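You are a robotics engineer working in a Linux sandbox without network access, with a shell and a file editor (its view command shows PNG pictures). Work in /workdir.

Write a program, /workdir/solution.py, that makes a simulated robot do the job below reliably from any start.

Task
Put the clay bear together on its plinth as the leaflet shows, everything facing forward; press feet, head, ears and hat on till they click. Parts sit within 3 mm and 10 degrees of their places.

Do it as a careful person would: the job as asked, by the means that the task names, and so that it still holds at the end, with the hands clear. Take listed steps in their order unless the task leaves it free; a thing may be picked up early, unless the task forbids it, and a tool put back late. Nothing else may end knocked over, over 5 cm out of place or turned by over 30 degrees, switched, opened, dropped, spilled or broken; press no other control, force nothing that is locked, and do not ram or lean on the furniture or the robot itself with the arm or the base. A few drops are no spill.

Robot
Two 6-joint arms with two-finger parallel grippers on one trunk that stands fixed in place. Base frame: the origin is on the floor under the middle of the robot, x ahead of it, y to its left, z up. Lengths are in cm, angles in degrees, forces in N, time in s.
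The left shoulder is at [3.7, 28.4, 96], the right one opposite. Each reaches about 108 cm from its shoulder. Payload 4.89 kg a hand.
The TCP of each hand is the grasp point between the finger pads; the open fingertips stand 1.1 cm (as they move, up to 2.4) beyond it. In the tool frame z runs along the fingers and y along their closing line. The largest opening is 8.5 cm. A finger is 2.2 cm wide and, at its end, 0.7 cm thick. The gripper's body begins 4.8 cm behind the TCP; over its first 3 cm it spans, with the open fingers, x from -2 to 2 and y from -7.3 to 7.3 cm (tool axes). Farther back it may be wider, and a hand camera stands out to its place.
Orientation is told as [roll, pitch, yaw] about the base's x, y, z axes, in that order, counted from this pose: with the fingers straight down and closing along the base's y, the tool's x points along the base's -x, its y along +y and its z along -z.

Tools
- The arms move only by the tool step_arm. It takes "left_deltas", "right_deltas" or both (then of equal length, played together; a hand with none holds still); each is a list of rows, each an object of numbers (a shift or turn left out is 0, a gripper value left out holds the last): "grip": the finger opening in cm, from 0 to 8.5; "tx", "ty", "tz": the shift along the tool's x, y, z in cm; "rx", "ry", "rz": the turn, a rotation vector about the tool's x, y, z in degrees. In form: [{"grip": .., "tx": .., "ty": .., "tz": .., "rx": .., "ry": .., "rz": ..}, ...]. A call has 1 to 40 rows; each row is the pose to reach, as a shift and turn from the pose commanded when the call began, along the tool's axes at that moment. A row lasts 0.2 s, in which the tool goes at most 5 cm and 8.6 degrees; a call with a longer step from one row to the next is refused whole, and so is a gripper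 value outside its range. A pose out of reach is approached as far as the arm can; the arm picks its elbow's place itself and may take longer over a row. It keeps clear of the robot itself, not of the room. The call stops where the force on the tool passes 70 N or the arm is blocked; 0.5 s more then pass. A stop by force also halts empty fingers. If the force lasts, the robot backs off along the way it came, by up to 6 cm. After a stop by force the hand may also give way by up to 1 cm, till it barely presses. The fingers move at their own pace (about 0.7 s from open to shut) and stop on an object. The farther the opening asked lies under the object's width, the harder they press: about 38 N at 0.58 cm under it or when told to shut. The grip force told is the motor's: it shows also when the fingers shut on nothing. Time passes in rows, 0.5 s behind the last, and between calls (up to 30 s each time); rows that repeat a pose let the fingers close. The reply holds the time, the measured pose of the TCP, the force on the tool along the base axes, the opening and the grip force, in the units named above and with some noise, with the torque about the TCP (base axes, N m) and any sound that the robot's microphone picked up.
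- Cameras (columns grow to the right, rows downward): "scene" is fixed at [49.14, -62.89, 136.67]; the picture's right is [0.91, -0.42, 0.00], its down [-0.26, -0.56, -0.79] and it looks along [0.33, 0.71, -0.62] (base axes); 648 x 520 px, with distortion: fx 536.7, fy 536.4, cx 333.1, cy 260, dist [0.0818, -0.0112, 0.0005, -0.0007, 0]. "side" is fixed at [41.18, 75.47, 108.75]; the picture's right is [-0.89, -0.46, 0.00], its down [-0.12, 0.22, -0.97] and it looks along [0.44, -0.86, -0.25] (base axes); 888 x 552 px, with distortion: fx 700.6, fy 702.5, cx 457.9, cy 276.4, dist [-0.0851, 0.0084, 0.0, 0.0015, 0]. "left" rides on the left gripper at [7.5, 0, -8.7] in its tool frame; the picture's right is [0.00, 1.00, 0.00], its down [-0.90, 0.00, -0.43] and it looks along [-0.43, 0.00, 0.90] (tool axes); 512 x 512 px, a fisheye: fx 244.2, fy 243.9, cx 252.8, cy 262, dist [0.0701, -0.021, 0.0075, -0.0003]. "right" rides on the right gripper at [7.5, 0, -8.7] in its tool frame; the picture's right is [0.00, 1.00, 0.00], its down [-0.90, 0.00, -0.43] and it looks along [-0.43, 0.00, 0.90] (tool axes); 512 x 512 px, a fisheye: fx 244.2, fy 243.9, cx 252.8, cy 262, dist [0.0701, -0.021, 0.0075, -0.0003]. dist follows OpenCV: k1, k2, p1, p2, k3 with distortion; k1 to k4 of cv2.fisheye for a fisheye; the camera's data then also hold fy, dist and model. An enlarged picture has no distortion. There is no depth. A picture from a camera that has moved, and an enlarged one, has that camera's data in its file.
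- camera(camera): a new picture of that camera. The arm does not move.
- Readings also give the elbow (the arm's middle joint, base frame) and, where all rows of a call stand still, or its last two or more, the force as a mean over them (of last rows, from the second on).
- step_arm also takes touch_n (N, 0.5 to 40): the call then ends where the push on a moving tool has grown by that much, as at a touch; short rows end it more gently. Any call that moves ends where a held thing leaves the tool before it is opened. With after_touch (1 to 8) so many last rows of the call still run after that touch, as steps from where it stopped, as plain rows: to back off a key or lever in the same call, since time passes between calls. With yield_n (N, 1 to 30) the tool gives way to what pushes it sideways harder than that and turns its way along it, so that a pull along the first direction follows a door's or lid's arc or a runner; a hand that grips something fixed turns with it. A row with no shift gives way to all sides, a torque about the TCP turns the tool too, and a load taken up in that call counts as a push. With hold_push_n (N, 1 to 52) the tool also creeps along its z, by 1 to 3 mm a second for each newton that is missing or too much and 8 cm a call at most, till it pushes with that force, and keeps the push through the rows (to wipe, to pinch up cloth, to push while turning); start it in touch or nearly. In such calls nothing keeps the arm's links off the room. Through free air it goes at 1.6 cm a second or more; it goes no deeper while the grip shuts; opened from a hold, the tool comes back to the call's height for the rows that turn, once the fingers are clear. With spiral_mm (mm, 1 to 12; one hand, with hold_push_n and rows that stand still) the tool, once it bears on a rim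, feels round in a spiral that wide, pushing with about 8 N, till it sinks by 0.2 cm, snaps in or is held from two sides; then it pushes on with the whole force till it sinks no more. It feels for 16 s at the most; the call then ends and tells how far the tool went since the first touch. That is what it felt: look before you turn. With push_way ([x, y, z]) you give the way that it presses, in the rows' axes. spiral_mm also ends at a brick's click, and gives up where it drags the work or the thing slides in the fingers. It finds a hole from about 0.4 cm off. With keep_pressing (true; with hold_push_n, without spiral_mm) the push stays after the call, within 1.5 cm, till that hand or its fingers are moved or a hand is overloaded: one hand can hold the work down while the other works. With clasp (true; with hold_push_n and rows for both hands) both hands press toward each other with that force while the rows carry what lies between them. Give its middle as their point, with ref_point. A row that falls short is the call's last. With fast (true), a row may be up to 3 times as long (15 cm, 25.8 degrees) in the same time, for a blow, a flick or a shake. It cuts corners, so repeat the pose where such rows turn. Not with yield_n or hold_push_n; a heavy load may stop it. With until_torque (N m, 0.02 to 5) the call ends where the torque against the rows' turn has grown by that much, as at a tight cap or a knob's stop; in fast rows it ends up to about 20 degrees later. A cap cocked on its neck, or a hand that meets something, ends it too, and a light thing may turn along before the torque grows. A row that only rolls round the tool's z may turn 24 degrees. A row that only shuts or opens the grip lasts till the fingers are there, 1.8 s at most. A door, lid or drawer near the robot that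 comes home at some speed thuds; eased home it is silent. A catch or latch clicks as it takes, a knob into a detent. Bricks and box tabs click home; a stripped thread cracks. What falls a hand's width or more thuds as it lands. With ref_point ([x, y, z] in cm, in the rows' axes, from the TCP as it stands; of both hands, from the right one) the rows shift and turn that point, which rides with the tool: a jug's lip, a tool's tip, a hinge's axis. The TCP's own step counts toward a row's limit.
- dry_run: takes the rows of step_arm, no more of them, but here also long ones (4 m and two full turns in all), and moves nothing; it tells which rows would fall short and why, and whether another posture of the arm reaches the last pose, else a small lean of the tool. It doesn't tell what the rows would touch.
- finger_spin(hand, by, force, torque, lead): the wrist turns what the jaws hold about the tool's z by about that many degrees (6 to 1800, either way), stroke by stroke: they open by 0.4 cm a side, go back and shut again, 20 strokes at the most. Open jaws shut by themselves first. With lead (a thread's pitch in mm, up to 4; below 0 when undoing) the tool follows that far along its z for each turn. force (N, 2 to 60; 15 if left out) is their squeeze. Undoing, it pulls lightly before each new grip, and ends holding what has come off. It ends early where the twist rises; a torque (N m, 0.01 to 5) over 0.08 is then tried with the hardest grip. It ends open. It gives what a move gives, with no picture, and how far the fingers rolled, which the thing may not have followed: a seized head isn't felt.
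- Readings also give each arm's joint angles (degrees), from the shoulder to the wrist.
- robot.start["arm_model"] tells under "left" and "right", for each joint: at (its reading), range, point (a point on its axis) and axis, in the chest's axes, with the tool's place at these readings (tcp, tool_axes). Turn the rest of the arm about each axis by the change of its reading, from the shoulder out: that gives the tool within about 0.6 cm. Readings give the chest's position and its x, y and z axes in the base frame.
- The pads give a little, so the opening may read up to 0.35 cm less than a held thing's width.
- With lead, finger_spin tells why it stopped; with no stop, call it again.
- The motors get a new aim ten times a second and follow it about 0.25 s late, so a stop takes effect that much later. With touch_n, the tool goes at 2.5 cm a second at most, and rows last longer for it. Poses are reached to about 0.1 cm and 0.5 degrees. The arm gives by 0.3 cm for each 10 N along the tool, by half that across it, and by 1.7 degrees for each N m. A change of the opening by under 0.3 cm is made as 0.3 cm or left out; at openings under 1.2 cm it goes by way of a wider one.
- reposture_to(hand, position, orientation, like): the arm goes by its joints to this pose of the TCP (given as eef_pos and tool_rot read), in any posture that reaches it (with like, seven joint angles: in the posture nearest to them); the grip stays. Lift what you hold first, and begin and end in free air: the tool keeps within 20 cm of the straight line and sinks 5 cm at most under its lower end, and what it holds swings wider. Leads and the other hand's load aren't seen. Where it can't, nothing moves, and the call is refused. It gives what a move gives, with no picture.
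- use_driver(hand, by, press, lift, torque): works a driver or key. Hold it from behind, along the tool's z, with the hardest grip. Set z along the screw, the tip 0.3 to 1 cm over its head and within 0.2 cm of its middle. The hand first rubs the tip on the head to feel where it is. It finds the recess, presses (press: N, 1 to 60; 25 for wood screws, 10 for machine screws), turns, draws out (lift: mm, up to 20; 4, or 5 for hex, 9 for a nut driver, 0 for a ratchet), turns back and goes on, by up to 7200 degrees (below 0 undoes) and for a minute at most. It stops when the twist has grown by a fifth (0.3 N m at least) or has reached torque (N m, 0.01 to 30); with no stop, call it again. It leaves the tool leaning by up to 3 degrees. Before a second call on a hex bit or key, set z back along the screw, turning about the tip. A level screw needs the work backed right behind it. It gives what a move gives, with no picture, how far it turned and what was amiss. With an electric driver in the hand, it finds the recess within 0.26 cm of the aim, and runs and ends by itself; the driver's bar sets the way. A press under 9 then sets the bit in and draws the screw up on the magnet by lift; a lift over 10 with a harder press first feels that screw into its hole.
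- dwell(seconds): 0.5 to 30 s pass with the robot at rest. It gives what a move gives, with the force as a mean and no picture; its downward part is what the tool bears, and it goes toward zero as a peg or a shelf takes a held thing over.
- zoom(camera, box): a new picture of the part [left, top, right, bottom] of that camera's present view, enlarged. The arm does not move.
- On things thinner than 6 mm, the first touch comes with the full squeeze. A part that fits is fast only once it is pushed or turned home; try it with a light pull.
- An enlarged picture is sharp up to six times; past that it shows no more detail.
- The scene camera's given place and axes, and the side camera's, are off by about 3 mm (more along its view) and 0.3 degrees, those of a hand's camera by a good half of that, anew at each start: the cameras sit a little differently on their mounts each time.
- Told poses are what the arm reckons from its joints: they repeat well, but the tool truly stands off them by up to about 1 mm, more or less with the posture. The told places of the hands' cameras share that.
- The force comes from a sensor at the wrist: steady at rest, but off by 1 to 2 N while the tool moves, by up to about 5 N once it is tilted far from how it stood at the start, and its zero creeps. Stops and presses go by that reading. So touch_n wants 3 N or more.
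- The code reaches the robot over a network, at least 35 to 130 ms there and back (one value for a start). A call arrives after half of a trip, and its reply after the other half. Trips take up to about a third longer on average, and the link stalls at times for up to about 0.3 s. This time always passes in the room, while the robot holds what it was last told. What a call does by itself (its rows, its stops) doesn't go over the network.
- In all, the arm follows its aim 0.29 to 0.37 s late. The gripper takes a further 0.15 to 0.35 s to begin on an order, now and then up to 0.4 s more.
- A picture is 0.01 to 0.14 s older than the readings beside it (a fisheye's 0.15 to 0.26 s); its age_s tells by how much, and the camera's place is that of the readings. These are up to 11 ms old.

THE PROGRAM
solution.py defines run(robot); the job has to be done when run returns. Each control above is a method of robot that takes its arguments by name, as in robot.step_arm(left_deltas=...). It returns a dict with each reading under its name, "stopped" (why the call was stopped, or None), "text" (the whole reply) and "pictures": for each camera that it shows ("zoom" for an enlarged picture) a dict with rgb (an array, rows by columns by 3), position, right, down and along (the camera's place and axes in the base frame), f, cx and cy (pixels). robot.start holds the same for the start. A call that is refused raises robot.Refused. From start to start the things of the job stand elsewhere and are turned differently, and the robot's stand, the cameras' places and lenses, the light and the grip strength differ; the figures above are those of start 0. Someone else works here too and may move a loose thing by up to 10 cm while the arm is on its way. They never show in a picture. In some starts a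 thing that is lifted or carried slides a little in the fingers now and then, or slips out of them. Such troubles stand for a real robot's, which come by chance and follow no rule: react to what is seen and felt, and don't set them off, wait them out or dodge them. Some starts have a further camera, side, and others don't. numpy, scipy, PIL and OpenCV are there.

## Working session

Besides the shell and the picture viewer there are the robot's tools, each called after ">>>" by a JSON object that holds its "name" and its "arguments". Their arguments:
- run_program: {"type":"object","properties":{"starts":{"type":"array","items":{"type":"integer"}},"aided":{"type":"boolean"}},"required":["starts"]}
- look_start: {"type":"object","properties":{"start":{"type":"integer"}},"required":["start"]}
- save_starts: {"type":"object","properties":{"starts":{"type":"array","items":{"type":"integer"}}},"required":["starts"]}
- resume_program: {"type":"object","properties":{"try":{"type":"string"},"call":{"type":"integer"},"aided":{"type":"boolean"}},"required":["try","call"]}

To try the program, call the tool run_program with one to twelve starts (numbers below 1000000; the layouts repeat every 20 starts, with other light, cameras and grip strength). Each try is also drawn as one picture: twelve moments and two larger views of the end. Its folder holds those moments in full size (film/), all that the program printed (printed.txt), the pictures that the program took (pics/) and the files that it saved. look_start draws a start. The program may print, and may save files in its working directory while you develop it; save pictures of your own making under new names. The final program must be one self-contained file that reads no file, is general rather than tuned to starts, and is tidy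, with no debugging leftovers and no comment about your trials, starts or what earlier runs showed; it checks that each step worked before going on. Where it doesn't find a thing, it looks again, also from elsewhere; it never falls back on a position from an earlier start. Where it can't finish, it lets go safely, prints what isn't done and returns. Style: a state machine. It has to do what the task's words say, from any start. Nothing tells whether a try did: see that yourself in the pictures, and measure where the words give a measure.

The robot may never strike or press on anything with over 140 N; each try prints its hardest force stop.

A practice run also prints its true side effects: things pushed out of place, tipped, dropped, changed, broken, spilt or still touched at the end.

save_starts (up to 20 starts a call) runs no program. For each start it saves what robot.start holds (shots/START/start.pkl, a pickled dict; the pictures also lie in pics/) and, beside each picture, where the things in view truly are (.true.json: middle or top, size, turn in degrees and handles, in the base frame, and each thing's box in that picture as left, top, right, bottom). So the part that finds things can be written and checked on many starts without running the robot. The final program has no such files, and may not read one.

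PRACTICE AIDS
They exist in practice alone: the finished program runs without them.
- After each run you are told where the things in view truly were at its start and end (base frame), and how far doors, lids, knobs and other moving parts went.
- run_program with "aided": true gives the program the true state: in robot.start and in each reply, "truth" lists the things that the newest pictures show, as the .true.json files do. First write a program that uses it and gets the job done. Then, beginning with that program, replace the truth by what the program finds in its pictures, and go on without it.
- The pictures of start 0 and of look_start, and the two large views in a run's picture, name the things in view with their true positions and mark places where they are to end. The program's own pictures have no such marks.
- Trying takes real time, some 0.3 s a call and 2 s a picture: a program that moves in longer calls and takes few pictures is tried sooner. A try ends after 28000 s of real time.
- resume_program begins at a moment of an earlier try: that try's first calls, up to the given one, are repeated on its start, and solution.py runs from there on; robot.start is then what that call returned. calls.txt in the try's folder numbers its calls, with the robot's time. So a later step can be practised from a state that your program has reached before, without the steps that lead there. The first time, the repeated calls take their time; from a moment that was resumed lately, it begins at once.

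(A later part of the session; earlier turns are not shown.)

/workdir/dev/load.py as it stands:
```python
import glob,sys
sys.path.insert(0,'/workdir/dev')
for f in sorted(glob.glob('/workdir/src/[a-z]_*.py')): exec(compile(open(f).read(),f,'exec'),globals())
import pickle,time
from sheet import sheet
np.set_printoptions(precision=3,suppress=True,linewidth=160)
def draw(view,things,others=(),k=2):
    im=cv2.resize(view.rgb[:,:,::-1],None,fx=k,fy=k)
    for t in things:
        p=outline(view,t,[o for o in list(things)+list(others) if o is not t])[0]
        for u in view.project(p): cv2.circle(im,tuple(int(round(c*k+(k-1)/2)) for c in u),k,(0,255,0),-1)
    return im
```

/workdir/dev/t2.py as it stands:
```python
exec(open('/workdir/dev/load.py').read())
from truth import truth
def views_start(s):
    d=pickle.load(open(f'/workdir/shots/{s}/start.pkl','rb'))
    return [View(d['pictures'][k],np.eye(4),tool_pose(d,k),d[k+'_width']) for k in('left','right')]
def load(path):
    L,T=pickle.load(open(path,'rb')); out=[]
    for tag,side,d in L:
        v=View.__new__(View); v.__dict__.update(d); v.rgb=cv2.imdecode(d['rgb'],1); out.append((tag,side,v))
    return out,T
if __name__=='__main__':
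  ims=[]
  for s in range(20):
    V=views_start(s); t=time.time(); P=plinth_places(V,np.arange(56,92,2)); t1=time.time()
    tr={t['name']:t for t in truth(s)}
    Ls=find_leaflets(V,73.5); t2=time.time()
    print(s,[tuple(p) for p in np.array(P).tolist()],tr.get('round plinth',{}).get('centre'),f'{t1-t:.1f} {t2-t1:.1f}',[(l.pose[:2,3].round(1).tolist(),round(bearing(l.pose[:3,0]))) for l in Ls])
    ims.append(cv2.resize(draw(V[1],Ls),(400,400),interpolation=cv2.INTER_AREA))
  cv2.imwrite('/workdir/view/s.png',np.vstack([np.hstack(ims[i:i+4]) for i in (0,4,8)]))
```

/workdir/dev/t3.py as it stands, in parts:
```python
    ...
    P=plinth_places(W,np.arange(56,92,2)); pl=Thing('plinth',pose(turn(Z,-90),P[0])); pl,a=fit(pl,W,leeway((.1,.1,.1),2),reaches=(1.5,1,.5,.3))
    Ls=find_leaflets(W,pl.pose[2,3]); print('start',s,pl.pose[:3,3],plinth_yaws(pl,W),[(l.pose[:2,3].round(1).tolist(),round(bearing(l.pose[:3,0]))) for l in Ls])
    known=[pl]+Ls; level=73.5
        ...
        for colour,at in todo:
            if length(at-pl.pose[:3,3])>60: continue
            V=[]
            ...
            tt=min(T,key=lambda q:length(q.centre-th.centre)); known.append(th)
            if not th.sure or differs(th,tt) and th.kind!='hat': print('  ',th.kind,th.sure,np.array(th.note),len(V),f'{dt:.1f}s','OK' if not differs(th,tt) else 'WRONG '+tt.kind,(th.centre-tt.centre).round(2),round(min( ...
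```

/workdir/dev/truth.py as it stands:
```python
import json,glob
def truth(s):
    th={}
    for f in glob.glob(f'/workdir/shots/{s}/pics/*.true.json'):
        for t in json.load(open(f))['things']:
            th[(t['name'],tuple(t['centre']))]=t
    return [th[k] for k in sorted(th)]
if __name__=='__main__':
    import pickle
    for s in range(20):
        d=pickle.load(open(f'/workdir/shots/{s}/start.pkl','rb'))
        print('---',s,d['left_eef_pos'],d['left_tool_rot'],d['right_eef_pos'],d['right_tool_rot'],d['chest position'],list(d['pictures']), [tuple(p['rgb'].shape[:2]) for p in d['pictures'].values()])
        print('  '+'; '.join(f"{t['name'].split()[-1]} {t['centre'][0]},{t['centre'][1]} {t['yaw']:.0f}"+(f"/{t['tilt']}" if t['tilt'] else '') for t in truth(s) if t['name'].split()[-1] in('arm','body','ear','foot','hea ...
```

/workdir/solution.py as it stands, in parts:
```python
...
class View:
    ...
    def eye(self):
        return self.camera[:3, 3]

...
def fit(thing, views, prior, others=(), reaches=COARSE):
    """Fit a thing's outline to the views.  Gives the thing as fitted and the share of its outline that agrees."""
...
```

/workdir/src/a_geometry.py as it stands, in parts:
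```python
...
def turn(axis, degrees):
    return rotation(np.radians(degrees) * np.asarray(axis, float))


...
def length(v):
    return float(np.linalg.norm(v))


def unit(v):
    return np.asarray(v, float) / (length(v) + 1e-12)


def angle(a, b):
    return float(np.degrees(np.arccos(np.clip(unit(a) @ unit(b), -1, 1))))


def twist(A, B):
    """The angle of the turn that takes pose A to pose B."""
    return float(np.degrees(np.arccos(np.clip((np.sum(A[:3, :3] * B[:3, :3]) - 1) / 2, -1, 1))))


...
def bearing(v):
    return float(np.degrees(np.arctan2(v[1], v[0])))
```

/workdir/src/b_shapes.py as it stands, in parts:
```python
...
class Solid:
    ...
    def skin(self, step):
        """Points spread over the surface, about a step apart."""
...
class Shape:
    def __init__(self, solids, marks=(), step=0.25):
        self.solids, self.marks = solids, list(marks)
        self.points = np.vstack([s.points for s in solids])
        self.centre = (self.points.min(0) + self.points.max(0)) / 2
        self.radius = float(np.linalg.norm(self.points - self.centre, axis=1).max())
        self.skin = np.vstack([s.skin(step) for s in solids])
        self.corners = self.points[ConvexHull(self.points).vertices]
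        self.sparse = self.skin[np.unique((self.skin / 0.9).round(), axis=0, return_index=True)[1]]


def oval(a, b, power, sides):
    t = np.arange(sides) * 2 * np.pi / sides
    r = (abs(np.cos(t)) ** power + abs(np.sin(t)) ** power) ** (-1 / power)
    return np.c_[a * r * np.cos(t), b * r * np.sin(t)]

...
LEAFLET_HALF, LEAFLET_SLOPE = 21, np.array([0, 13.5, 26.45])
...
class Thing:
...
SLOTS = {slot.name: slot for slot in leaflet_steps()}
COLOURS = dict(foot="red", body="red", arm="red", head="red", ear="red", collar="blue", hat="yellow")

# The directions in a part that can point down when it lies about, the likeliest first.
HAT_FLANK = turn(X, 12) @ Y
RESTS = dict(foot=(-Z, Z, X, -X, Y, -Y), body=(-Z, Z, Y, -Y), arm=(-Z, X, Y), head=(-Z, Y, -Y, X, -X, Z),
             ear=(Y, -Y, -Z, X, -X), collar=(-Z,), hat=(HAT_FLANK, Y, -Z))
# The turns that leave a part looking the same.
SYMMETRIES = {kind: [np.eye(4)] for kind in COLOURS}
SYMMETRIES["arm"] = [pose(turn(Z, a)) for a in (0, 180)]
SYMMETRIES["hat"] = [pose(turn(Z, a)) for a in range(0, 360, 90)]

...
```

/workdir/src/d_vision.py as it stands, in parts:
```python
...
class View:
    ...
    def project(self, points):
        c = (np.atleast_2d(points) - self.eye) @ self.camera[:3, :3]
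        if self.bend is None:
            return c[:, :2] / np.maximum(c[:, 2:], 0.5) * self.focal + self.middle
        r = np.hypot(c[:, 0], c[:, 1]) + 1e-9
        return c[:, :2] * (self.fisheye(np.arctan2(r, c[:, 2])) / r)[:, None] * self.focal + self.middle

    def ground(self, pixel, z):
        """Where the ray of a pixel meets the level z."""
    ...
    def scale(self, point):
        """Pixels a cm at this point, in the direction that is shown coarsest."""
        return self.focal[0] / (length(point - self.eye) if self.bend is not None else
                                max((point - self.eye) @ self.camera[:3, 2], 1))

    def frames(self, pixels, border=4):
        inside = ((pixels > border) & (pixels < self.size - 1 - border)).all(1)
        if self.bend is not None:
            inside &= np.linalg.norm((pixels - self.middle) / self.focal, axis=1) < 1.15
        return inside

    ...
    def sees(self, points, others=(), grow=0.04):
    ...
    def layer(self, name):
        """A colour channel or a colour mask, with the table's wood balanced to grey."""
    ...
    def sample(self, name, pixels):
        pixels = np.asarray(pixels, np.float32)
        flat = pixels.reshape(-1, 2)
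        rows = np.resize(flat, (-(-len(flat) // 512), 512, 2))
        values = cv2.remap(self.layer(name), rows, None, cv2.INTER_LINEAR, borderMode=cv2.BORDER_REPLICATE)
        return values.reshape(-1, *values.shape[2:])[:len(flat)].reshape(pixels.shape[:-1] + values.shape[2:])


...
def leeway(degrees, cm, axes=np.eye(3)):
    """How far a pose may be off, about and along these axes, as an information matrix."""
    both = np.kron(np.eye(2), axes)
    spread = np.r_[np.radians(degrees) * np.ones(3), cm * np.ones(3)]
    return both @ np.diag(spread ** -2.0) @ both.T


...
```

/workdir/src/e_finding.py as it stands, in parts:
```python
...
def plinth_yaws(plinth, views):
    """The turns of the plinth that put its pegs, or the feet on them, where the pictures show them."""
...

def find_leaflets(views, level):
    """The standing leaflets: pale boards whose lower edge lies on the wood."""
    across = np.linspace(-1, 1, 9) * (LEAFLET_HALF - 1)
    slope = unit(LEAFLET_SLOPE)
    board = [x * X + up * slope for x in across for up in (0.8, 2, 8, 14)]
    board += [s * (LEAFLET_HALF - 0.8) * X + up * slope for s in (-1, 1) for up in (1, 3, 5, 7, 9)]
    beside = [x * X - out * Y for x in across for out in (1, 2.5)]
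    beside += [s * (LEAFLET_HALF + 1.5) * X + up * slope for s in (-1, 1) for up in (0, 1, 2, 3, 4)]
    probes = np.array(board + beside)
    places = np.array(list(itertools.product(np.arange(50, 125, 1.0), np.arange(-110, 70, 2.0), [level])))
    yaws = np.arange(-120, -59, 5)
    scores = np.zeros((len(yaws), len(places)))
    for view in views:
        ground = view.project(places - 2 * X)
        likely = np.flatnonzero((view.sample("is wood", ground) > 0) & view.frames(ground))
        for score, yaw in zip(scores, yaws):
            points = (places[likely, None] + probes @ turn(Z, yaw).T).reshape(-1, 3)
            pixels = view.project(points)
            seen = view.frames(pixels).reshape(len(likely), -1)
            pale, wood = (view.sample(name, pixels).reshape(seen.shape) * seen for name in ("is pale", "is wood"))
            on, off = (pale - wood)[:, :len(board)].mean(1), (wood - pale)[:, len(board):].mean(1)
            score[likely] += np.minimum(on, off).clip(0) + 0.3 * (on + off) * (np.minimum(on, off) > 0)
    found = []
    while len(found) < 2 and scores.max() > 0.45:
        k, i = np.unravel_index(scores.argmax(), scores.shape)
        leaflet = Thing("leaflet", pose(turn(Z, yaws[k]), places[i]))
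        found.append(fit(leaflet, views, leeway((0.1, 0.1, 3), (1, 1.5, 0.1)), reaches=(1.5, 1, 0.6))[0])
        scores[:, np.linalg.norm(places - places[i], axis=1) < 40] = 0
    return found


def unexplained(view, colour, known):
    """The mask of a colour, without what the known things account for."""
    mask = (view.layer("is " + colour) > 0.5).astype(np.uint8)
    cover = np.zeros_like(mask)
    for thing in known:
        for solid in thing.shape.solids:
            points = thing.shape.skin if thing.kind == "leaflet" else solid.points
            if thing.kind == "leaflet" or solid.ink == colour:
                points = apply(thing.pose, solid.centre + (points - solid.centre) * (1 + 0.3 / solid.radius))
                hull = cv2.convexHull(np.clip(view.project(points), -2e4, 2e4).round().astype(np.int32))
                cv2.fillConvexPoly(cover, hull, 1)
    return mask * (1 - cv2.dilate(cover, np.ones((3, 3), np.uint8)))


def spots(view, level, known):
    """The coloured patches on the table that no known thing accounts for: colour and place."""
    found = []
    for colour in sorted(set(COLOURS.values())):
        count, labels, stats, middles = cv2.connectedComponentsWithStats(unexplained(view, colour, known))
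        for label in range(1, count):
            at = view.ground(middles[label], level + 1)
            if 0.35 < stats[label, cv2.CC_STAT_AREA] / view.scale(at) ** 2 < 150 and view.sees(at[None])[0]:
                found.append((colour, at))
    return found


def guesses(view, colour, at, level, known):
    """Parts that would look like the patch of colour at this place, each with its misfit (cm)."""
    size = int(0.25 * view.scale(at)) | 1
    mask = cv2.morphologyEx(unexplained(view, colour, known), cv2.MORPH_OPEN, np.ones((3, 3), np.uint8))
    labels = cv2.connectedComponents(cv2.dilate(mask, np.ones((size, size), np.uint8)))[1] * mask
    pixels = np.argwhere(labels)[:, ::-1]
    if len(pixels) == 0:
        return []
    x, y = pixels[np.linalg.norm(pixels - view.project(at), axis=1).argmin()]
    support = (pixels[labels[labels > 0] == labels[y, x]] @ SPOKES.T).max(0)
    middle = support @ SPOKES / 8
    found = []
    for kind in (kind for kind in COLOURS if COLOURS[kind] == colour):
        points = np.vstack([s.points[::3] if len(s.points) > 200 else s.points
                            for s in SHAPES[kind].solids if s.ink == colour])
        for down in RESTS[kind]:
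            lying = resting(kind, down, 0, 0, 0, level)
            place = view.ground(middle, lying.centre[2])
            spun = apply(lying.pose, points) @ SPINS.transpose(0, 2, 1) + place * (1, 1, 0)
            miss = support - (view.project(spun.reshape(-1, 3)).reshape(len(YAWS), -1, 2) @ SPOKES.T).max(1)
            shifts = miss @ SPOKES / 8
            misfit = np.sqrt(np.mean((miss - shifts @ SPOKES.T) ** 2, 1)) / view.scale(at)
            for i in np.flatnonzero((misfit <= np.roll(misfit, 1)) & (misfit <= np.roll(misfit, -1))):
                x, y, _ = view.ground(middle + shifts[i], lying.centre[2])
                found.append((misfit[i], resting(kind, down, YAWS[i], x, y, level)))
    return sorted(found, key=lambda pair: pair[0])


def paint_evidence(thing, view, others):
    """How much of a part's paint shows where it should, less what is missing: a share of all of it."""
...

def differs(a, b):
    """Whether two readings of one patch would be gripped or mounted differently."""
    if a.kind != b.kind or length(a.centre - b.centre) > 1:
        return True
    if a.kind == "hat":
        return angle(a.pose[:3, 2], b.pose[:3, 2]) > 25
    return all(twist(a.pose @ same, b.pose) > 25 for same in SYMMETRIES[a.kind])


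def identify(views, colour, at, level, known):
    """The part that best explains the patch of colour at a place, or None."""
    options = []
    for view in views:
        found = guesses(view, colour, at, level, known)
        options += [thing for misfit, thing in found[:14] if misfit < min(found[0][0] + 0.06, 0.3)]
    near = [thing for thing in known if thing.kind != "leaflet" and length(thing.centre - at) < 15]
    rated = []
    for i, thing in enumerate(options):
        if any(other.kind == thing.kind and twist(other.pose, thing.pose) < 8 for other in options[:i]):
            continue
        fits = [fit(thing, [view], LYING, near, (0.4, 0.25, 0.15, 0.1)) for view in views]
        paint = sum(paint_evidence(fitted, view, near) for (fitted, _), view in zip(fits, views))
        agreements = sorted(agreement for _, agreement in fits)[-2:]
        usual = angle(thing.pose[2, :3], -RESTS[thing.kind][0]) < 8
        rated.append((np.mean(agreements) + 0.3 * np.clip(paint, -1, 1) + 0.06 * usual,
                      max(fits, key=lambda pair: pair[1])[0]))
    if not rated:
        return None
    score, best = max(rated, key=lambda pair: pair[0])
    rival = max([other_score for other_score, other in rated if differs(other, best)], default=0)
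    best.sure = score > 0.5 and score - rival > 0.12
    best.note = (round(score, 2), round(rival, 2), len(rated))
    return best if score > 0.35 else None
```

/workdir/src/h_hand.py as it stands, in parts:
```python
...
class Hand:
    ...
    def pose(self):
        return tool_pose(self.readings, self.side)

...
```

```bash
cd /workdir && python3 - <<'EOF'
p='/workdir/src/e_finding.py'; s=open(p).read()
old=s[s.index("def find_leaflets"):s.index("def unexplained")]
new='''def find_leaflets(views, level):
    """The standing leaflets: pale boards whose lower edge and corners have wood beside them."""
    slope = unit(LEAFLET_SLOPE)
    pairs = [(x * X + 0.8 * slope, x * X - 1.2 * Y) for x in np.linspace(-0.95, 0.95, 12) * LEAFLET_HALF]
    pairs += [(s * (LEAFLET_HALF - 1) * X + up * slope, s * (LEAFLET_HALF + 1.5) * X + up * slope)
              for s in (-1, 1) for up in (1, 2, 3, 4.5, 6)]
    probes = np.array(pairs).transpose(1, 0, 2).reshape(-1, 3)
    places = np.array(list(itertools.product(np.arange(50, 125, 1.0), np.arange(-110, 70, 1.5), [level])))
    yaws = np.arange(-126, -53, 4)
    scores = np.zeros((len(yaws), len(places)))
    for view in views:
        likely = np.flatnonzero(view.sample("is wood", view.project(places - 2 * X))
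                                * sum(view.sample("is pale", view.project(places + up * (X / 2 + Z))) for up in (1, 2)))
        for score, yaw in zip(scores, yaws):
            pixels = view.project((places[likely, None] + probes @ turn(Z, yaw).T).reshape(-1, 3))
            pale, wood = ((view.sample(name, pixels) * view.frames(pixels)).reshape(len(likely), 2, -1)
                          for name in ("is pale", "is wood"))
            score[likely] += np.mean((pale * (1 - wood))[:, 0] * (wood * (1 - pale))[:, 1], 1)
    found = []
    while len(found) < 2 and scores.max() > 0.6:
        k, i = np.unravel_index(scores.argmax(), scores.shape)
        leaflet = Thing("leaflet", pose(turn(Z, yaws[k]), places[i]))
        found.append(fit(leaflet, views, leeway((0.1, 0.1, 3), (1, 1.5, 0.1)), reaches=(1.5, 1, 0.6))[0])
        found[-1].note = scores.max()
        scores[:, np.linalg.norm(places - places[i], axis=1) < 40] = 0
    return found


'''
s=s.replace(old,new)
old=s[s.index("def spots"):s.index("def guesses")]
new='''def spots(view, level, known):
    """The coloured patches on the table that no known thing accounts for: colour and place, the boldest first."""
    found = []
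    for colour in sorted(set(COLOURS.values())):
        count, labels, stats, middles = cv2.connectedComponentsWithStats(unexplained(view, colour, known))
        for label in range(1, count):
            at = view.ground(middles[label], level + 1)
            if 0.35 < stats[label, cv2.CC_STAT_AREA] / view.scale(at) ** 2 < 150 and view.sees(at[None])[0]:
                found.append((view.layer(colour)[labels == label].sum(), colour, at))
    return [spot[1:] for spot in sorted(found, key=lambda spot: -spot[0])]


'''
s=s.replace(old,new)
old=s[s.index("def differs"):]
new='''def differs(a, b):
    """Whether two readings of one patch differ by more than which side is the front."""
    if a.kind != b.kind or length(a.centre - b.centre) > 1:
        return True
    if a.kind == "hat":
        return angle(a.pose[:3, 2], b.pose[:3, 2]) > 25
    return twist(a.pose, b.pose) > 25 and (a.kind == "collar" or twist(a.pose @ HALF_TURN, b.pose) > 25)


def rate(thing, views, others):
    """Fit a guess to each view.  Gives its score, the part as fitted, and how clearly the paint tells its front."""
    fits = [fit(Thing(thing.kind, thing.pose, thing.shape.unpainted()), [view], LYING, others, (0.45, 0.25, 0.15, 0.1))
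            for view in views]
    flips = [np.eye(4), HALF_TURN] if thing.kind in FRONTED else [np.eye(4)]
    paints = [sum(paint_evidence(thing.at(fitted.pose @ flip), view, others) for (fitted, _), view in zip(fits, views))
              for flip in flips]
    fitted = thing.at(max(fits, key=lambda pair: pair[1])[0].pose @ flips[np.argmax(paints)])
    usual = angle(fitted.pose[2, :3], -RESTS[thing.kind][0]) < 8
    agreement = np.mean(sorted(agreement for _, agreement in fits)[-2:])
    return (agreement + 0.25 * np.clip(max(paints), -1, 1) + 0.08 * usual, fitted,
            np.ptp(paints) if thing.kind in FRONTED else 1)


def identify(views, colour, at, level, known):
    """The part that best explains the patch of colour at a place, or None."""
    options = []
    for view in views:
        found = guesses(view, colour, at, level, known)
        for misfit, thing in found[:20]:
            if misfit < min(found[0][0] + 0.06, 0.35) and all(differs(thing, other) for other in options):
                options.append(thing)
    near = [thing for thing in known if thing.kind != "leaflet" and length(thing.centre - at) < 15]
    rated = [rate(thing, views, near) for thing in options]
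    score, best, front = max(rated, key=lambda rating: rating[0], default=(0, None, 0))
    if score < 0.35:
        return None
    rival = max([other_score for other_score, other, _ in rated if differs(other, best)], default=0)
    best.sure = score > 0.45 and score - rival > 0.1 and front > 0.3
    best.note = (round(score, 2), round(rival, 2), round(front, 2), len(rated))
    return best


'''
s=s.replace(old,new)
open(p,'w').write(s)
p='/workdir/src/b_shapes.py'; s=open(p).read()
s=s.replace('''        self.sparse = self.skin[np.unique((self.skin / 0.9).round(), axis=0, return_index=True)[1]]
''','''        self.sparse = self.skin[np.unique((self.skin / 0.9).round(), axis=0, return_index=True)[1]]

    def unpainted(self):
        shape = copy.copy(self)
        shape.marks = [mark for mark in self.marks if not mark.painted]
        return shape
''')
s=s.replace('''SYMMETRIES = {kind: [np.eye(4)] for kind in COLOURS}
SYMMETRIES["arm"] = [pose(turn(Z, a)) for a in (0, 180)]
''','''HALF_TURN = pose(turn(Z, 180))
SYMMETRIES = {kind: [np.eye(4)] for kind in COLOURS}
SYMMETRIES["arm"] = [np.eye(4), HALF_TURN]
''')
s=s.replace('''collar="blue", hat="yellow")
''','''collar="blue", hat="yellow")
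FRONTED = ("foot", "body", "head", "ear")
''')
open(p,'w').write(s)
p='/workdir/dev/t3.py'; s=open(p).read()
s=s.replace("if not th.sure or differs(th,tt) and th.kind!='hat':","if not th.sure or twist(th.pose,tt.pose)>25 and th.kind not in('hat','arm') or th.kind!=tt.kind:")
s=s.replace("if length(at-pl.pose[:3,3])>60: continue","if length(at-pl.pose[:3,3])>60 or sum(COLOURS.get(t.kind)==colour for t in known)>=dict(red=8).get(colour,1): continue")
s=s.replace("round(bearing(l.pose[:3,0])))","round(bearing(l.pose[:3,0])),round(l.note,2))").replace("plinth_yaws(pl,W)","plinth_yaws(pl,W)[0]")
open(p,'w').write(s)
EOF
python3 dev/t3.py; python3 dev/t2.py | sed 's/.*\] \?[0-9.]* [0-9.]* \[/[/; s/.*None/None/' | cut -c1-100
```

```text
start 3 [72.134  0.964 72.877] 0 [([85.6, 5.5], -88, np.float64(1.57)), ([92.8, -71.1], -88, np.float64(1.28))]
   foot False [0.61 0.18 0.22 2.  ] 1 0.1s OK [ 0.2   0.32 -0.6 ] 5
start 4 [71.377 -4.156 73.759] 0 [([91.2, -75.1], -90, np.float64(0.95)), ([90.4, -9.1], -95, np.float64(0.89))]
   body False [0.6  0.51 1.34 5.  ] 2 0.1s OK [-0.15 -0.02  0.  ] 6
   foot False [0.52 0.44 0.37 6.  ] 2 0.1s OK [-0.15 -0.03 -0.16] 2
   none red [107.612  13.652  74.5  ] 0
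start 6 [76.679 -4.376 73.659] 0 [([97.5, -6.0], -100, np.float64(1.99)), ([96.5, -75.3], -90, np.float64(1.0))]
   foot False [0.77 0.31 0.28 4.  ] 1 0.1s OK [ 0.18 -0.32 -0.16] 3
   hat False [0.41 0.   1.   1.  ] 2 0.0s WRONG hat [ 0.44 -1.08 -0.33] 108
start 8 [76.807 -9.124 73.679] 0 [([96.1, -10.8], -87, np.float64(1.65)), ([96.2, -79.9], -90, np.float64(0.73))]
   body False [0.48 0.42 0.04 2.  ] 1 0.1s WRONG body [ 0.21 -0.09 -0.26] 178
   arm False [0.45 0.36 1.   5.  ] 2 0.1s OK [ 0.39 -0.07 -0.16] 1
start 9 [66.258  1.12  74.278] 0 [([77.1, -8.2], -86, np.float64(1.94)), ([86.0, -69.7], -90, np.float64(1.0))]
   body False [0.38 0.32 0.   2.  ] 1 0.1s OK [ 0.01 -0.2  -0.1 ] 8
   head False [0.85 0.64 0.19 2.  ] 2 0.1s OK [ 0.14 -0.32  0.09] 0
   foot False [0.57 0.49 0.02 5.  ] 2 0.1s OK [-0.31  0.51  0.18] 180
   foot False [0.54 0.4  0.15 9.  ] 2 0.1s OK [-0.03  0.83  0.06] 178
   arm False [0.58 0.49 1.   2.  ] 2 0.1s OK [ 0.18 -0.09 -0.17] 1
   none yellow [70.654 -2.148 74.5  ] 0
   none yellow [62.906  5.306 74.5  ] 0
[([100.0, 1.0], -94)]
[([87.2, 5.4], -86), ([86.3, -75.8], -90)]
None 0.8 0.2 []
[([85.4, 5.4], -89)]
[([91.8, -2.6], -97)]
[([99.5, -2.0], -86)]
[([97.5, -6.3], -100), ([95.6, -76.2], -87)]
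None 0.8 0.2 []
[([97.1, -25.8], -87)]
[([77.2, -8.2], -86), ([88.8, -72.8], -90)]
[([82.2, -13.3], -84), ([91.2, -75.5], -90)]
[([93.4, 7.2], -76)]
[([84.5, -20.1], -85), ([93.5, -80.4], -94)]
[([91.7, -1.0], -102), ([92.0, -66.5], -90)]
[([101.0, -74.0], -94)]
[([90.8, -6.6], -85), ([91.0, -74.0], -90)]
[([86.2, -0.4], -84), ([86.0, -64.7], -90)]
[([95.6, 1.6], -87), ([86.0, -69.5], -90)]
None 0.8 0.3 [([100.5, -9.8], -88)]
[([96.5, -75.1], -91), ([97.7, -14.4], -78)]
```

```bash
cd /workdir && ls -la && ls src dev runs && wc -l src/*
```

```text
total 84
drwxr-xr-x  9 agent agent  4096 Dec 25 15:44 .
drwxr-xr-x 22 root  root   4096 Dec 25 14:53 ..
-rw-r--r--  1 agent agent    28 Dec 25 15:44 .gitignore
drwxr-xr-x  2 agent agent  4096 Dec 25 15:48 dev
drwxr-xr-x  2 agent agent  4096 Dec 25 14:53 pics
drwxr-xr-x 17 agent agent  4096 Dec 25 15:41 runs
drwxr-xr-x 22 agent agent  4096 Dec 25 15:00 shots
-rw-r--r--  1 agent agent 36940 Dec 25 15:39 solution.py
drwxr-xr-x  2 agent agent  4096 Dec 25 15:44 src
drwxr-xr-x  3 agent agent  4096 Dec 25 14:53 start0
drwxr-xr-x  2 agent agent  4096 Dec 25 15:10 view
dev:
base.py
e1.py
e2.py
grid.py
load.py
shapefit.py
shapefit2.py
shapefit3.py
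sheet.py
t1.py
t2.py
t3.py
t4.py
t5.py
t6.py
truth.py
x1.py
x2.py

runs:
002_start0
003_start0
004_start0
005_start0
006_start0
007_start0
007_start1
007_start2
007_start3
007_start4
007_start5
007_start6
007_start7
007_start8
007_start9

src:
a_geometry.py
b_shapes.py
c_robot_model.py
d_vision.py
e_finding.py
h_hand.py
   95 src/a_geometry.py
  267 src/b_shapes.py
   99 src/c_robot_model.py
  252 src/d_vision.py
  188 src/e_finding.py
   85 src/h_hand.py
  986 total
```

```bash
cd /workdir && cat src/a_geometry.py src/b_shapes.py
```

```text
"""Put the clay bear together on its plinth, in the order of the leaflet.

Every part has a measured 3D shape.  Its pose, on the table, in the fingers or on
the figure, comes from fitting that shape's outline to the hand cameras' pictures.
A planner picks the arm, the grip and a free way; a state machine runs the steps.

Lengths are in cm, angles in degrees unless a name says otherwise, poses are 4x4.
A part's own frame has x across, -y to its front and z up from its underside.
"""
import copy
import itertools
from dataclasses import dataclass, field

import cv2
import numpy as np
from scipy.ndimage import gaussian_filter1d
from scipy.spatial import ConvexHull
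from scipy.spatial.transform import Rotation

# ------------------------------------------------------------------ geometry

X, Y, Z = np.eye(3)


def rotation(vector_rad):
    return cv2.Rodrigues(np.asarray(vector_rad, float))[0]


def rotation_vector(R):
    return Rotation.from_matrix(R[:3, :3]).as_rotvec()


def turn(axis, degrees):
    return rotation(np.radians(degrees) * np.asarray(axis, float))


def pose(R=None, at=(0, 0, 0)):
    T = np.eye(4)
    if R is not None:
        T[:3, :3] = R
    T[:3, 3] = at
    return T


def inverse(T):
    return pose(T[:3, :3].T, -T[:3, :3].T @ T[:3, 3])


def apply(T, points):
    return np.asarray(points) @ T[:3, :3].T + T[:3, 3]


def shifted(T, by):
    return pose(T[:3, :3], T[:3, 3] + by)


def turned(T, R, about):
    return pose(R @ T[:3, :3], about + R @ (T[:3, 3] - about))


def length(v):
    return float(np.linalg.norm(v))


def unit(v):
    return np.asarray(v, float) / (length(v) + 1e-12)


def angle(a, b):
    return float(np.degrees(np.arccos(np.clip(unit(a) @ unit(b), -1, 1))))


def twist(A, B):
    """The angle of the turn that takes pose A to pose B."""
    return float(np.degrees(np.arccos(np.clip((np.sum(A[:3, :3] * B[:3, :3]) - 1) / 2, -1, 1))))


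def aligning(a, b):
    """The shortest turn that takes direction a to direction b."""
    return turn(unit(np.cross(a, b)), angle(a, b))


def between(A, B, share):
    R = A[:3, :3] @ rotation(share * rotation_vector(A[:3, :3].T @ B[:3, :3]))
    return pose(R, A[:3, 3] + share * (B[:3, 3] - A[:3, 3]))


def heading(degrees):
    return turn(Z, degrees)[:, 0]


def bearing(v):
    return float(np.degrees(np.arctan2(v[1], v[0])))


# -------------------------------------------------------------------- shapes

class Solid:
    """A convex piece.  Its ink names the colour channel in which it stands out."""

    def __init__(self, ink, points):
        self.ink, self.points = ink, np.asarray(points, float)
        self.planes = np.unique(ConvexHull(self.points).equations.round(5), axis=0)
        self.centre = (self.points.min(0) + self.points.max(0)) / 2
        self.radius = float(np.linalg.norm(self.points - self.centre, axis=1).max())

    def moved(self, T):
        return Solid(self.ink, apply(T, self.points))

    def hides(self, points, eye, shrink):
        """Which points have this piece between them and the eye."""
        rays = eye - points
        off = np.linalg.norm(np.cross(self.centre - points, rays), axis=1)
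        near = off < (self.radius + 0.1) * np.linalg.norm(rays, axis=1)
        hidden = np.zeros(len(points), bool)
        if near.any():
            height = points[near] @ self.planes[:, :3].T + self.planes[:, 3] + shrink
            rate = rays[near] @ self.planes[:, :3].T + 1e-12
            meet = -height / rate
            hidden[near] = np.where(rate < 0, meet, 0).max(1) < np.where(rate > 0, meet, 1).min(1)
        return hidden

    def skin(self, step):
        """Points spread over the surface, about a step apart."""
        corners = self.points[ConvexHull(self.points).simplices]
        found = []
        for a, b, c in corners:
            n = int(max(length(b - a), length(c - a), length(c - b)) / step * 1.5) + 1
            i, j = np.triu_indices(n + 1)
            found.append(a + np.outer(i, b - a) / n + np.outer(n - j, c - a) / n)
        found = np.vstack(found)
        return found[np.unique((found / step).round(), axis=0, return_index=True)[1]]


@dataclass
class Mark:
    """A painted patch or the mouth of a hole: its rim, and points inside with their areas."""
    ink: str
    painted: bool
    rim: np.ndarray
    rim_normals: np.ndarray
    inside: np.ndarray
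    inside_normals: np.ndarray
    areas: np.ndarray


class Shape:
    def __init__(self, solids, marks=(), step=0.25):
        self.solids, self.marks = solids, list(marks)
        self.points = np.vstack([s.points for s in solids])
        self.centre = (self.points.min(0) + self.points.max(0)) / 2
        self.radius = float(np.linalg.norm(self.points - self.centre, axis=1).max())
        self.skin = np.vstack([s.skin(step) for s in solids])
        self.corners = self.points[ConvexHull(self.points).vertices]
        self.sparse = self.skin[np.unique((self.skin / 0.9).round(), axis=0, return_index=True)[1]]

    def unpainted(self):
        shape = copy.copy(self)
        shape.marks = [mark for mark in self.marks if not mark.painted]
        return shape


def oval(a, b, power, sides):
    t = np.arange(sides) * 2 * np.pi / sides
    r = (abs(np.cos(t)) ** power + abs(np.sin(t)) ** power) ** (-1 / power)
    return np.c_[a * r * np.cos(t), b * r * np.sin(t)]


def loft(a, b, power, profile, sides=40):
    """A rounded-oval section, scaled at each height as the profile's (z, scale) pairs say."""
    section = oval(a, b, power, sides)
    return np.vstack([np.c_[section * scale, np.full(sides, z)] for z, scale in profile])


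def block(centre, half, yaw=0):
    return np.array(list(itertools.product((-1, 1), repeat=3))) * half @ turn(Z, yaw).T + centre


def peg(radius, height):
    return loft(radius, radius, 2, [(0, 1), (height - 0.08, 1), (height, 1 - 0.06 / radius)], 20)


def patch(solid, facing, across, z, half_across, half_z, painted=True):
    """An elliptic mark on the side of the solid that faces this way."""
    facing = np.asarray(facing, float)
    side = abs(np.cross(Z, facing))
    planes = solid.planes[solid.planes[:, :3] @ facing > 0.01]

    def onto(flat):
        base = np.outer(flat[:, 0] + across, side) + np.outer(flat[:, 1] + z, Z)
        out = -(base @ planes[:, :3].T + planes[:, 3]) / (planes[:, :3] @ facing)
        return base + np.outer(out.min(1) + 0.012, facing), planes[out.argmin(1), :3]

    rim = oval(half_across, half_z, 2, 28)
    inside, normals = onto(np.vstack([rim[::2] * 0.8, rim[::3] * 0.5, rim[::7] * 0.2]))
    areas = np.pi * half_across * half_z / len(inside) / np.maximum(normals @ facing, 0.4)
    return Mark("-red", painted, *onto(rim), inside, normals, areas)


def mouth(ink, outline, z, facing):
    """The mouth of a hole in a flat top or underside."""
    rim = np.c_[outline, np.full(len(outline), z)]
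    normals = np.tile(facing, (len(rim), 1))
    areas = np.full(len(rim), ConvexHull(outline).volume / len(rim))
    return Mark(ink, False, rim, normals, rim * (0.6, 0.6, 1), normals, areas)


PLINTH_RADIUS, PLINTH_TOP, POST_TOP, POST_Y = 6.4, 1.8, 10.3, 0.4
FOOT_PEG, FOOT_PEG_HEIGHT = (2.2, -3.92), 0.72
BODY_HEIGHT, BODY_SIDE, DOWEL_Z, DOWEL_END = 5.6, 2.8, 4.1, 4.8
ARM_HOLE_Z, ARM_HALF = 2.8, 0.7
COLLAR_HEIGHT, HEAD_HEIGHT, HEAD_PEG_X, HEAD_PEG_HEIGHT = 0.9, 4.6, 2.1, 0.69
LEAFLET_HALF, LEAFLET_SLOPE = 21, np.array([0, 13.5, 26.45])


def make_shapes():
    square = np.array([(-0.48, -0.48), (0.48, -0.48), (0.48, 0.48), (-0.48, 0.48)])
    post = np.vstack([block((0, POST_Y, z), (half, half, 0))
                      for z, half in ((PLINTH_TOP, 0.45), (POST_TOP - 0.2, 0.45), (POST_TOP, 0.31))])
    disc = loft(PLINTH_RADIUS, PLINTH_RADIUS, 2,
                [(0, 0.975), (0.16, 1), (PLINTH_TOP - 0.16, 1), (PLINTH_TOP, 0.975)], 80)
    plinth = Shape([Solid("-light", disc), Solid("any", post)]
                   + [Solid("light", peg(0.28, FOOT_PEG_HEIGHT) + (s * FOOT_PEG[0], FOOT_PEG[1], PLINTH_TOP))
                      for s in (-1, 1)], step=0.35)

    lump = Solid("red", loft(1.3, 1.6, 2.38, [
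        (0, 0.9), (0.08, 0.965), (0.21, 1), (0.95, 1), (1.2, 0.977), (1.45, 0.9), (1.65, 0.776),
        (1.8, 0.626), (1.9, 0.47), (1.96, 0.31), (2, 0.08)]))
    foot = Shape([lump], [patch(lump, -Y, 0, 0.61, 0.505, 0.365), patch(lump, -Y, 0, 1.315, 0.18, 0.19),
                          patch(lump, -Y, -0.54, 1.165, 0.18, 0.19), patch(lump, -Y, 0.54, 1.165, 0.18, 0.19),
                          mouth("-red", oval(0.31, 0.31, 2, 20), 0, -Z)])

    trunk = Solid("red", loft(BODY_SIDE, 2.4, 2.32, [(0, 0.825), (1, 1), (4.63, 0.993), (BODY_HEIGHT, 0.757)], 56))
    dowels = [Solid("any", peg(0.28, DOWEL_END - 2.75) @ turn(Y, 90 * s).T + (2.75 * s, 0, DOWEL_Z)) for s in (-1, 1)]
    body = Shape([trunk] + dowels, [patch(trunk, -Y, 0, 2.555, 2.015, 2.07),
                                    mouth("-red", square, BODY_HEIGHT, Z), mouth("-red", square, 0, -Z)], step=0.3)

    limb = Solid("red", loft(0.71, 1.15, 2.97, [
        (0, 0.8), (0.1, 0.95), (0.3, 0.995), (0.6, 1), (3, 0.92), (3.3, 0.885), (3.55, 0.783),
        (3.75, 0.616), (3.85, 0.46), (3.9, 0.22)]))
    arm = Shape([limb], [patch(limb, s * X, 0, 0.91, 0.6, 0.57) for s in (-1, 1)]
                + [patch(limb, s * X, 0, ARM_HOLE_Z, 0.355, 0.355, painted=False) for s in (-1, 1)])

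    ring = loft(2.1, 2.1, 2, [(0, 0.94), (0.13, 1), (0.77, 1), (COLLAR_HEIGHT, 0.94)], 56)
    collar = Shape([Solid("blue", ring), Solid("yellow", block((0, -2.56, 0.45), (0.31, 0.39, 0.25)))]
                   + [Solid("blue", block((0.93 * s, -2.33, 0.45), (0.57, 0.4, 0.38), -5.4 * s)) for s in (-1, 1)],
                   [mouth("-blue", square, COLLAR_HEIGHT, Z), mouth("-blue", square, 0, -Z)])

    skull = Solid("red", loft(3.5, 2.3, 2.8, [
        (0, 0.635), (0.04, 0.724), (0.16, 0.815), (0.36, 0.892), (0.61, 0.95), (0.9, 0.987), (1.22, 1),
        (3.76, 1), (3.99, 0.992), (4.19, 0.97), (4.36, 0.934), (4.49, 0.886), (4.57, 0.83), (HEAD_HEIGHT, 0.764)], 56))
    head = Shape([skull] + [Solid("-red", peg(0.25, HEAD_PEG_HEIGHT) + (s * HEAD_PEG_X, 0, HEAD_HEIGHT))
                            for s in (-1, 0, 1)],
                 [patch(skull, -Y, 1.31 * s, 2.75, 0.745, 0.47) for s in (-1, 1)]
                 + [patch(skull, -Y, 2.025 * s, 1.61, 0.49, 0.39) for s in (-1, 1)]
                 + [mouth("-red", square, 0, -Z)], step=0.3)

    lobe = Solid("red", loft(0.985, 0.67, 2.47, [
        (0, 0.935), (0.95, 1), (1.25, 0.975), (1.5, 0.875), (1.68, 0.742), (1.83, 0.563), (1.93, 0.37), (1.98, 0.17)]))
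    ear = Shape([lobe], [patch(lobe, -Y, 0, 0.945, 0.54, 0.558), mouth("-red", oval(0.28, 0.28, 2, 20), 0, -Z)], step=0.2)

    t = np.linspace(0.15, np.pi - 0.15, 8)
    hat = Shape([Solid("yellow", loft(0.9, 0.9, 2, [(0, 1), (1.03, 1), (3.05, 0.195)], 36)),
                 Solid("-yellow", loft(0.415, 0.415, 2, np.c_[3.3 - 0.415 * np.cos(t), np.sin(t)], 16))],
                [mouth("-yellow", oval(0.28, 0.28, 2, 20), 0, -Z)], step=0.2)

    board = block((0, 0.1, 0), (LEAFLET_HALF, 0.1, 0))
    leaflet = Shape([Solid("any", np.vstack([board, board + LEAFLET_SLOPE]))], step=1.2)
    return dict(plinth=plinth, foot=foot, body=body, arm=arm, collar=collar, head=head, ear=ear, hat=hat,
                leaflet=leaflet)


SHAPES = make_shapes()


@dataclass(eq=False)
class Thing:
    kind: str
    pose: np.ndarray
    shape: Shape = None
    sure: bool = False

    def __post_init__(self):
        self.shape = self.shape or SHAPES[self.kind]

    @property
    def centre(self):
        return apply(self.pose, self.shape.centre)

    def at(self, T):
        return Thing(self.kind, T, self.shape, self.sure)



@dataclass(frozen=True, eq=False)
class Slot:
    """Where a part goes on its parent, along which way, and over what length the two engage."""
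    name: str
    kind: str
    parent: str
    at: tuple
    way: np.ndarray
    travel: float
    clicks: bool

    @property
    def seat(self):
        return pose(None, self.at)


def leaflet_steps():
    """The slots in the leaflet's order.  Left and right are the bear's own."""
    sides = (("left", 1), ("right", -1))

    def on_post(kind, z, clicks=False):
        return [Slot(kind, kind, "plinth", (0, POST_Y, z), -Z, POST_TOP - z, clicks)]

    def on_head(name, kind, x):
        return Slot(name, kind, "head", (x, 0, HEAD_HEIGHT), -Z, HEAD_PEG_HEIGHT, True)

    return ([Slot(side + " foot", "foot", "plinth", (s * FOOT_PEG[0], FOOT_PEG[1], PLINTH_TOP), -Z,
                  FOOT_PEG_HEIGHT, True) for side, s in sides]
            + on_post("body", PLINTH_TOP)
            + [Slot(side + " arm", "arm", "body", (s * (BODY_SIDE + ARM_HALF), 0, DOWEL_Z - ARM_HOLE_Z), -s * X,
                    DOWEL_END - BODY_SIDE, False) for side, s in sides]
            + on_post("collar", PLINTH_TOP + BODY_HEIGHT)
            + on_post("head", PLINTH_TOP + BODY_HEIGHT + COLLAR_HEIGHT, clicks=True)
            + [on_head(side + " ear", "ear", s * HEAD_PEG_X) for side, s in sides]
            + [on_head("hat", "hat", 0)])


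SLOTS = {slot.name: slot for slot in leaflet_steps()}
COLOURS = dict(foot="red", body="red", arm="red", head="red", ear="red", collar="blue", hat="yellow")
FRONTED = ("foot", "body", "head", "ear")

# The directions in a part that can point down when it lies about, the likeliest first.
HAT_FLANK = turn(X, 12) @ Y
RESTS = dict(foot=(-Z, Z, X, -X, Y, -Y), body=(-Z, Z, Y, -Y), arm=(-Z, X, Y), head=(-Z, Y, -Y, X, -X, Z),
             ear=(Y, -Y, -Z, X, -X), collar=(-Z,), hat=(HAT_FLANK, Y, -Z))

# The turns that leave a part looking the same.
HALF_TURN = pose(turn(Z, 180))
SYMMETRIES = {kind: [np.eye(4)] for kind in COLOURS}
SYMMETRIES["arm"] = [np.eye(4), HALF_TURN]
SYMMETRIES["hat"] = [pose(turn(Z, a)) for a in range(0, 360, 90)]

# How a part can be held: the closing axis, the width, and the heights on its axis that the pads should cover.
GRIPS = dict(foot=[(X, 2.6, (0.5, 0.75, 0.95)), (Y, 3.2, (0.5, 0.75, 0.95))],
             body=[(Y, 4.8, (3.1, 3.8, 4.5)), (X, 5.6, (1.4, 2.0, 2.6))],
             arm=[(Y, 2.25, (1.8, 2.3, 2.8)), (X, 1.4, (1.8, 2.3, 2.8))],
             collar=[(X, 4.2, (0.45, 0.6, 0.75))],
             head=[(Y, 4.6, (2.2, 2.9, 3.6)), (X, 7.0, (1.8, 2.5, 3.2))],
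             ear=[(X, 1.97, (0.85, 1.0, 1.15)), (Y, 1.34, (0.85, 1.0, 1.15))],
             hat=[(X, 1.8, (0.5, 0.75, 1.0))])


def resting(kind, down, yaw, x, y, level):
    """A part that lies on a level with this direction of it down and its middle over x, y."""
    shape = SHAPES[kind]
    R = turn(Z, yaw) @ (turn(X, 180) if down @ Z > 0.99 else aligning(down, -Z))
    middle = R @ shape.centre
    return Thing(kind, pose(R, (x - middle[0], y - middle[1], level - (shape.corners @ R[2]).min())))
```

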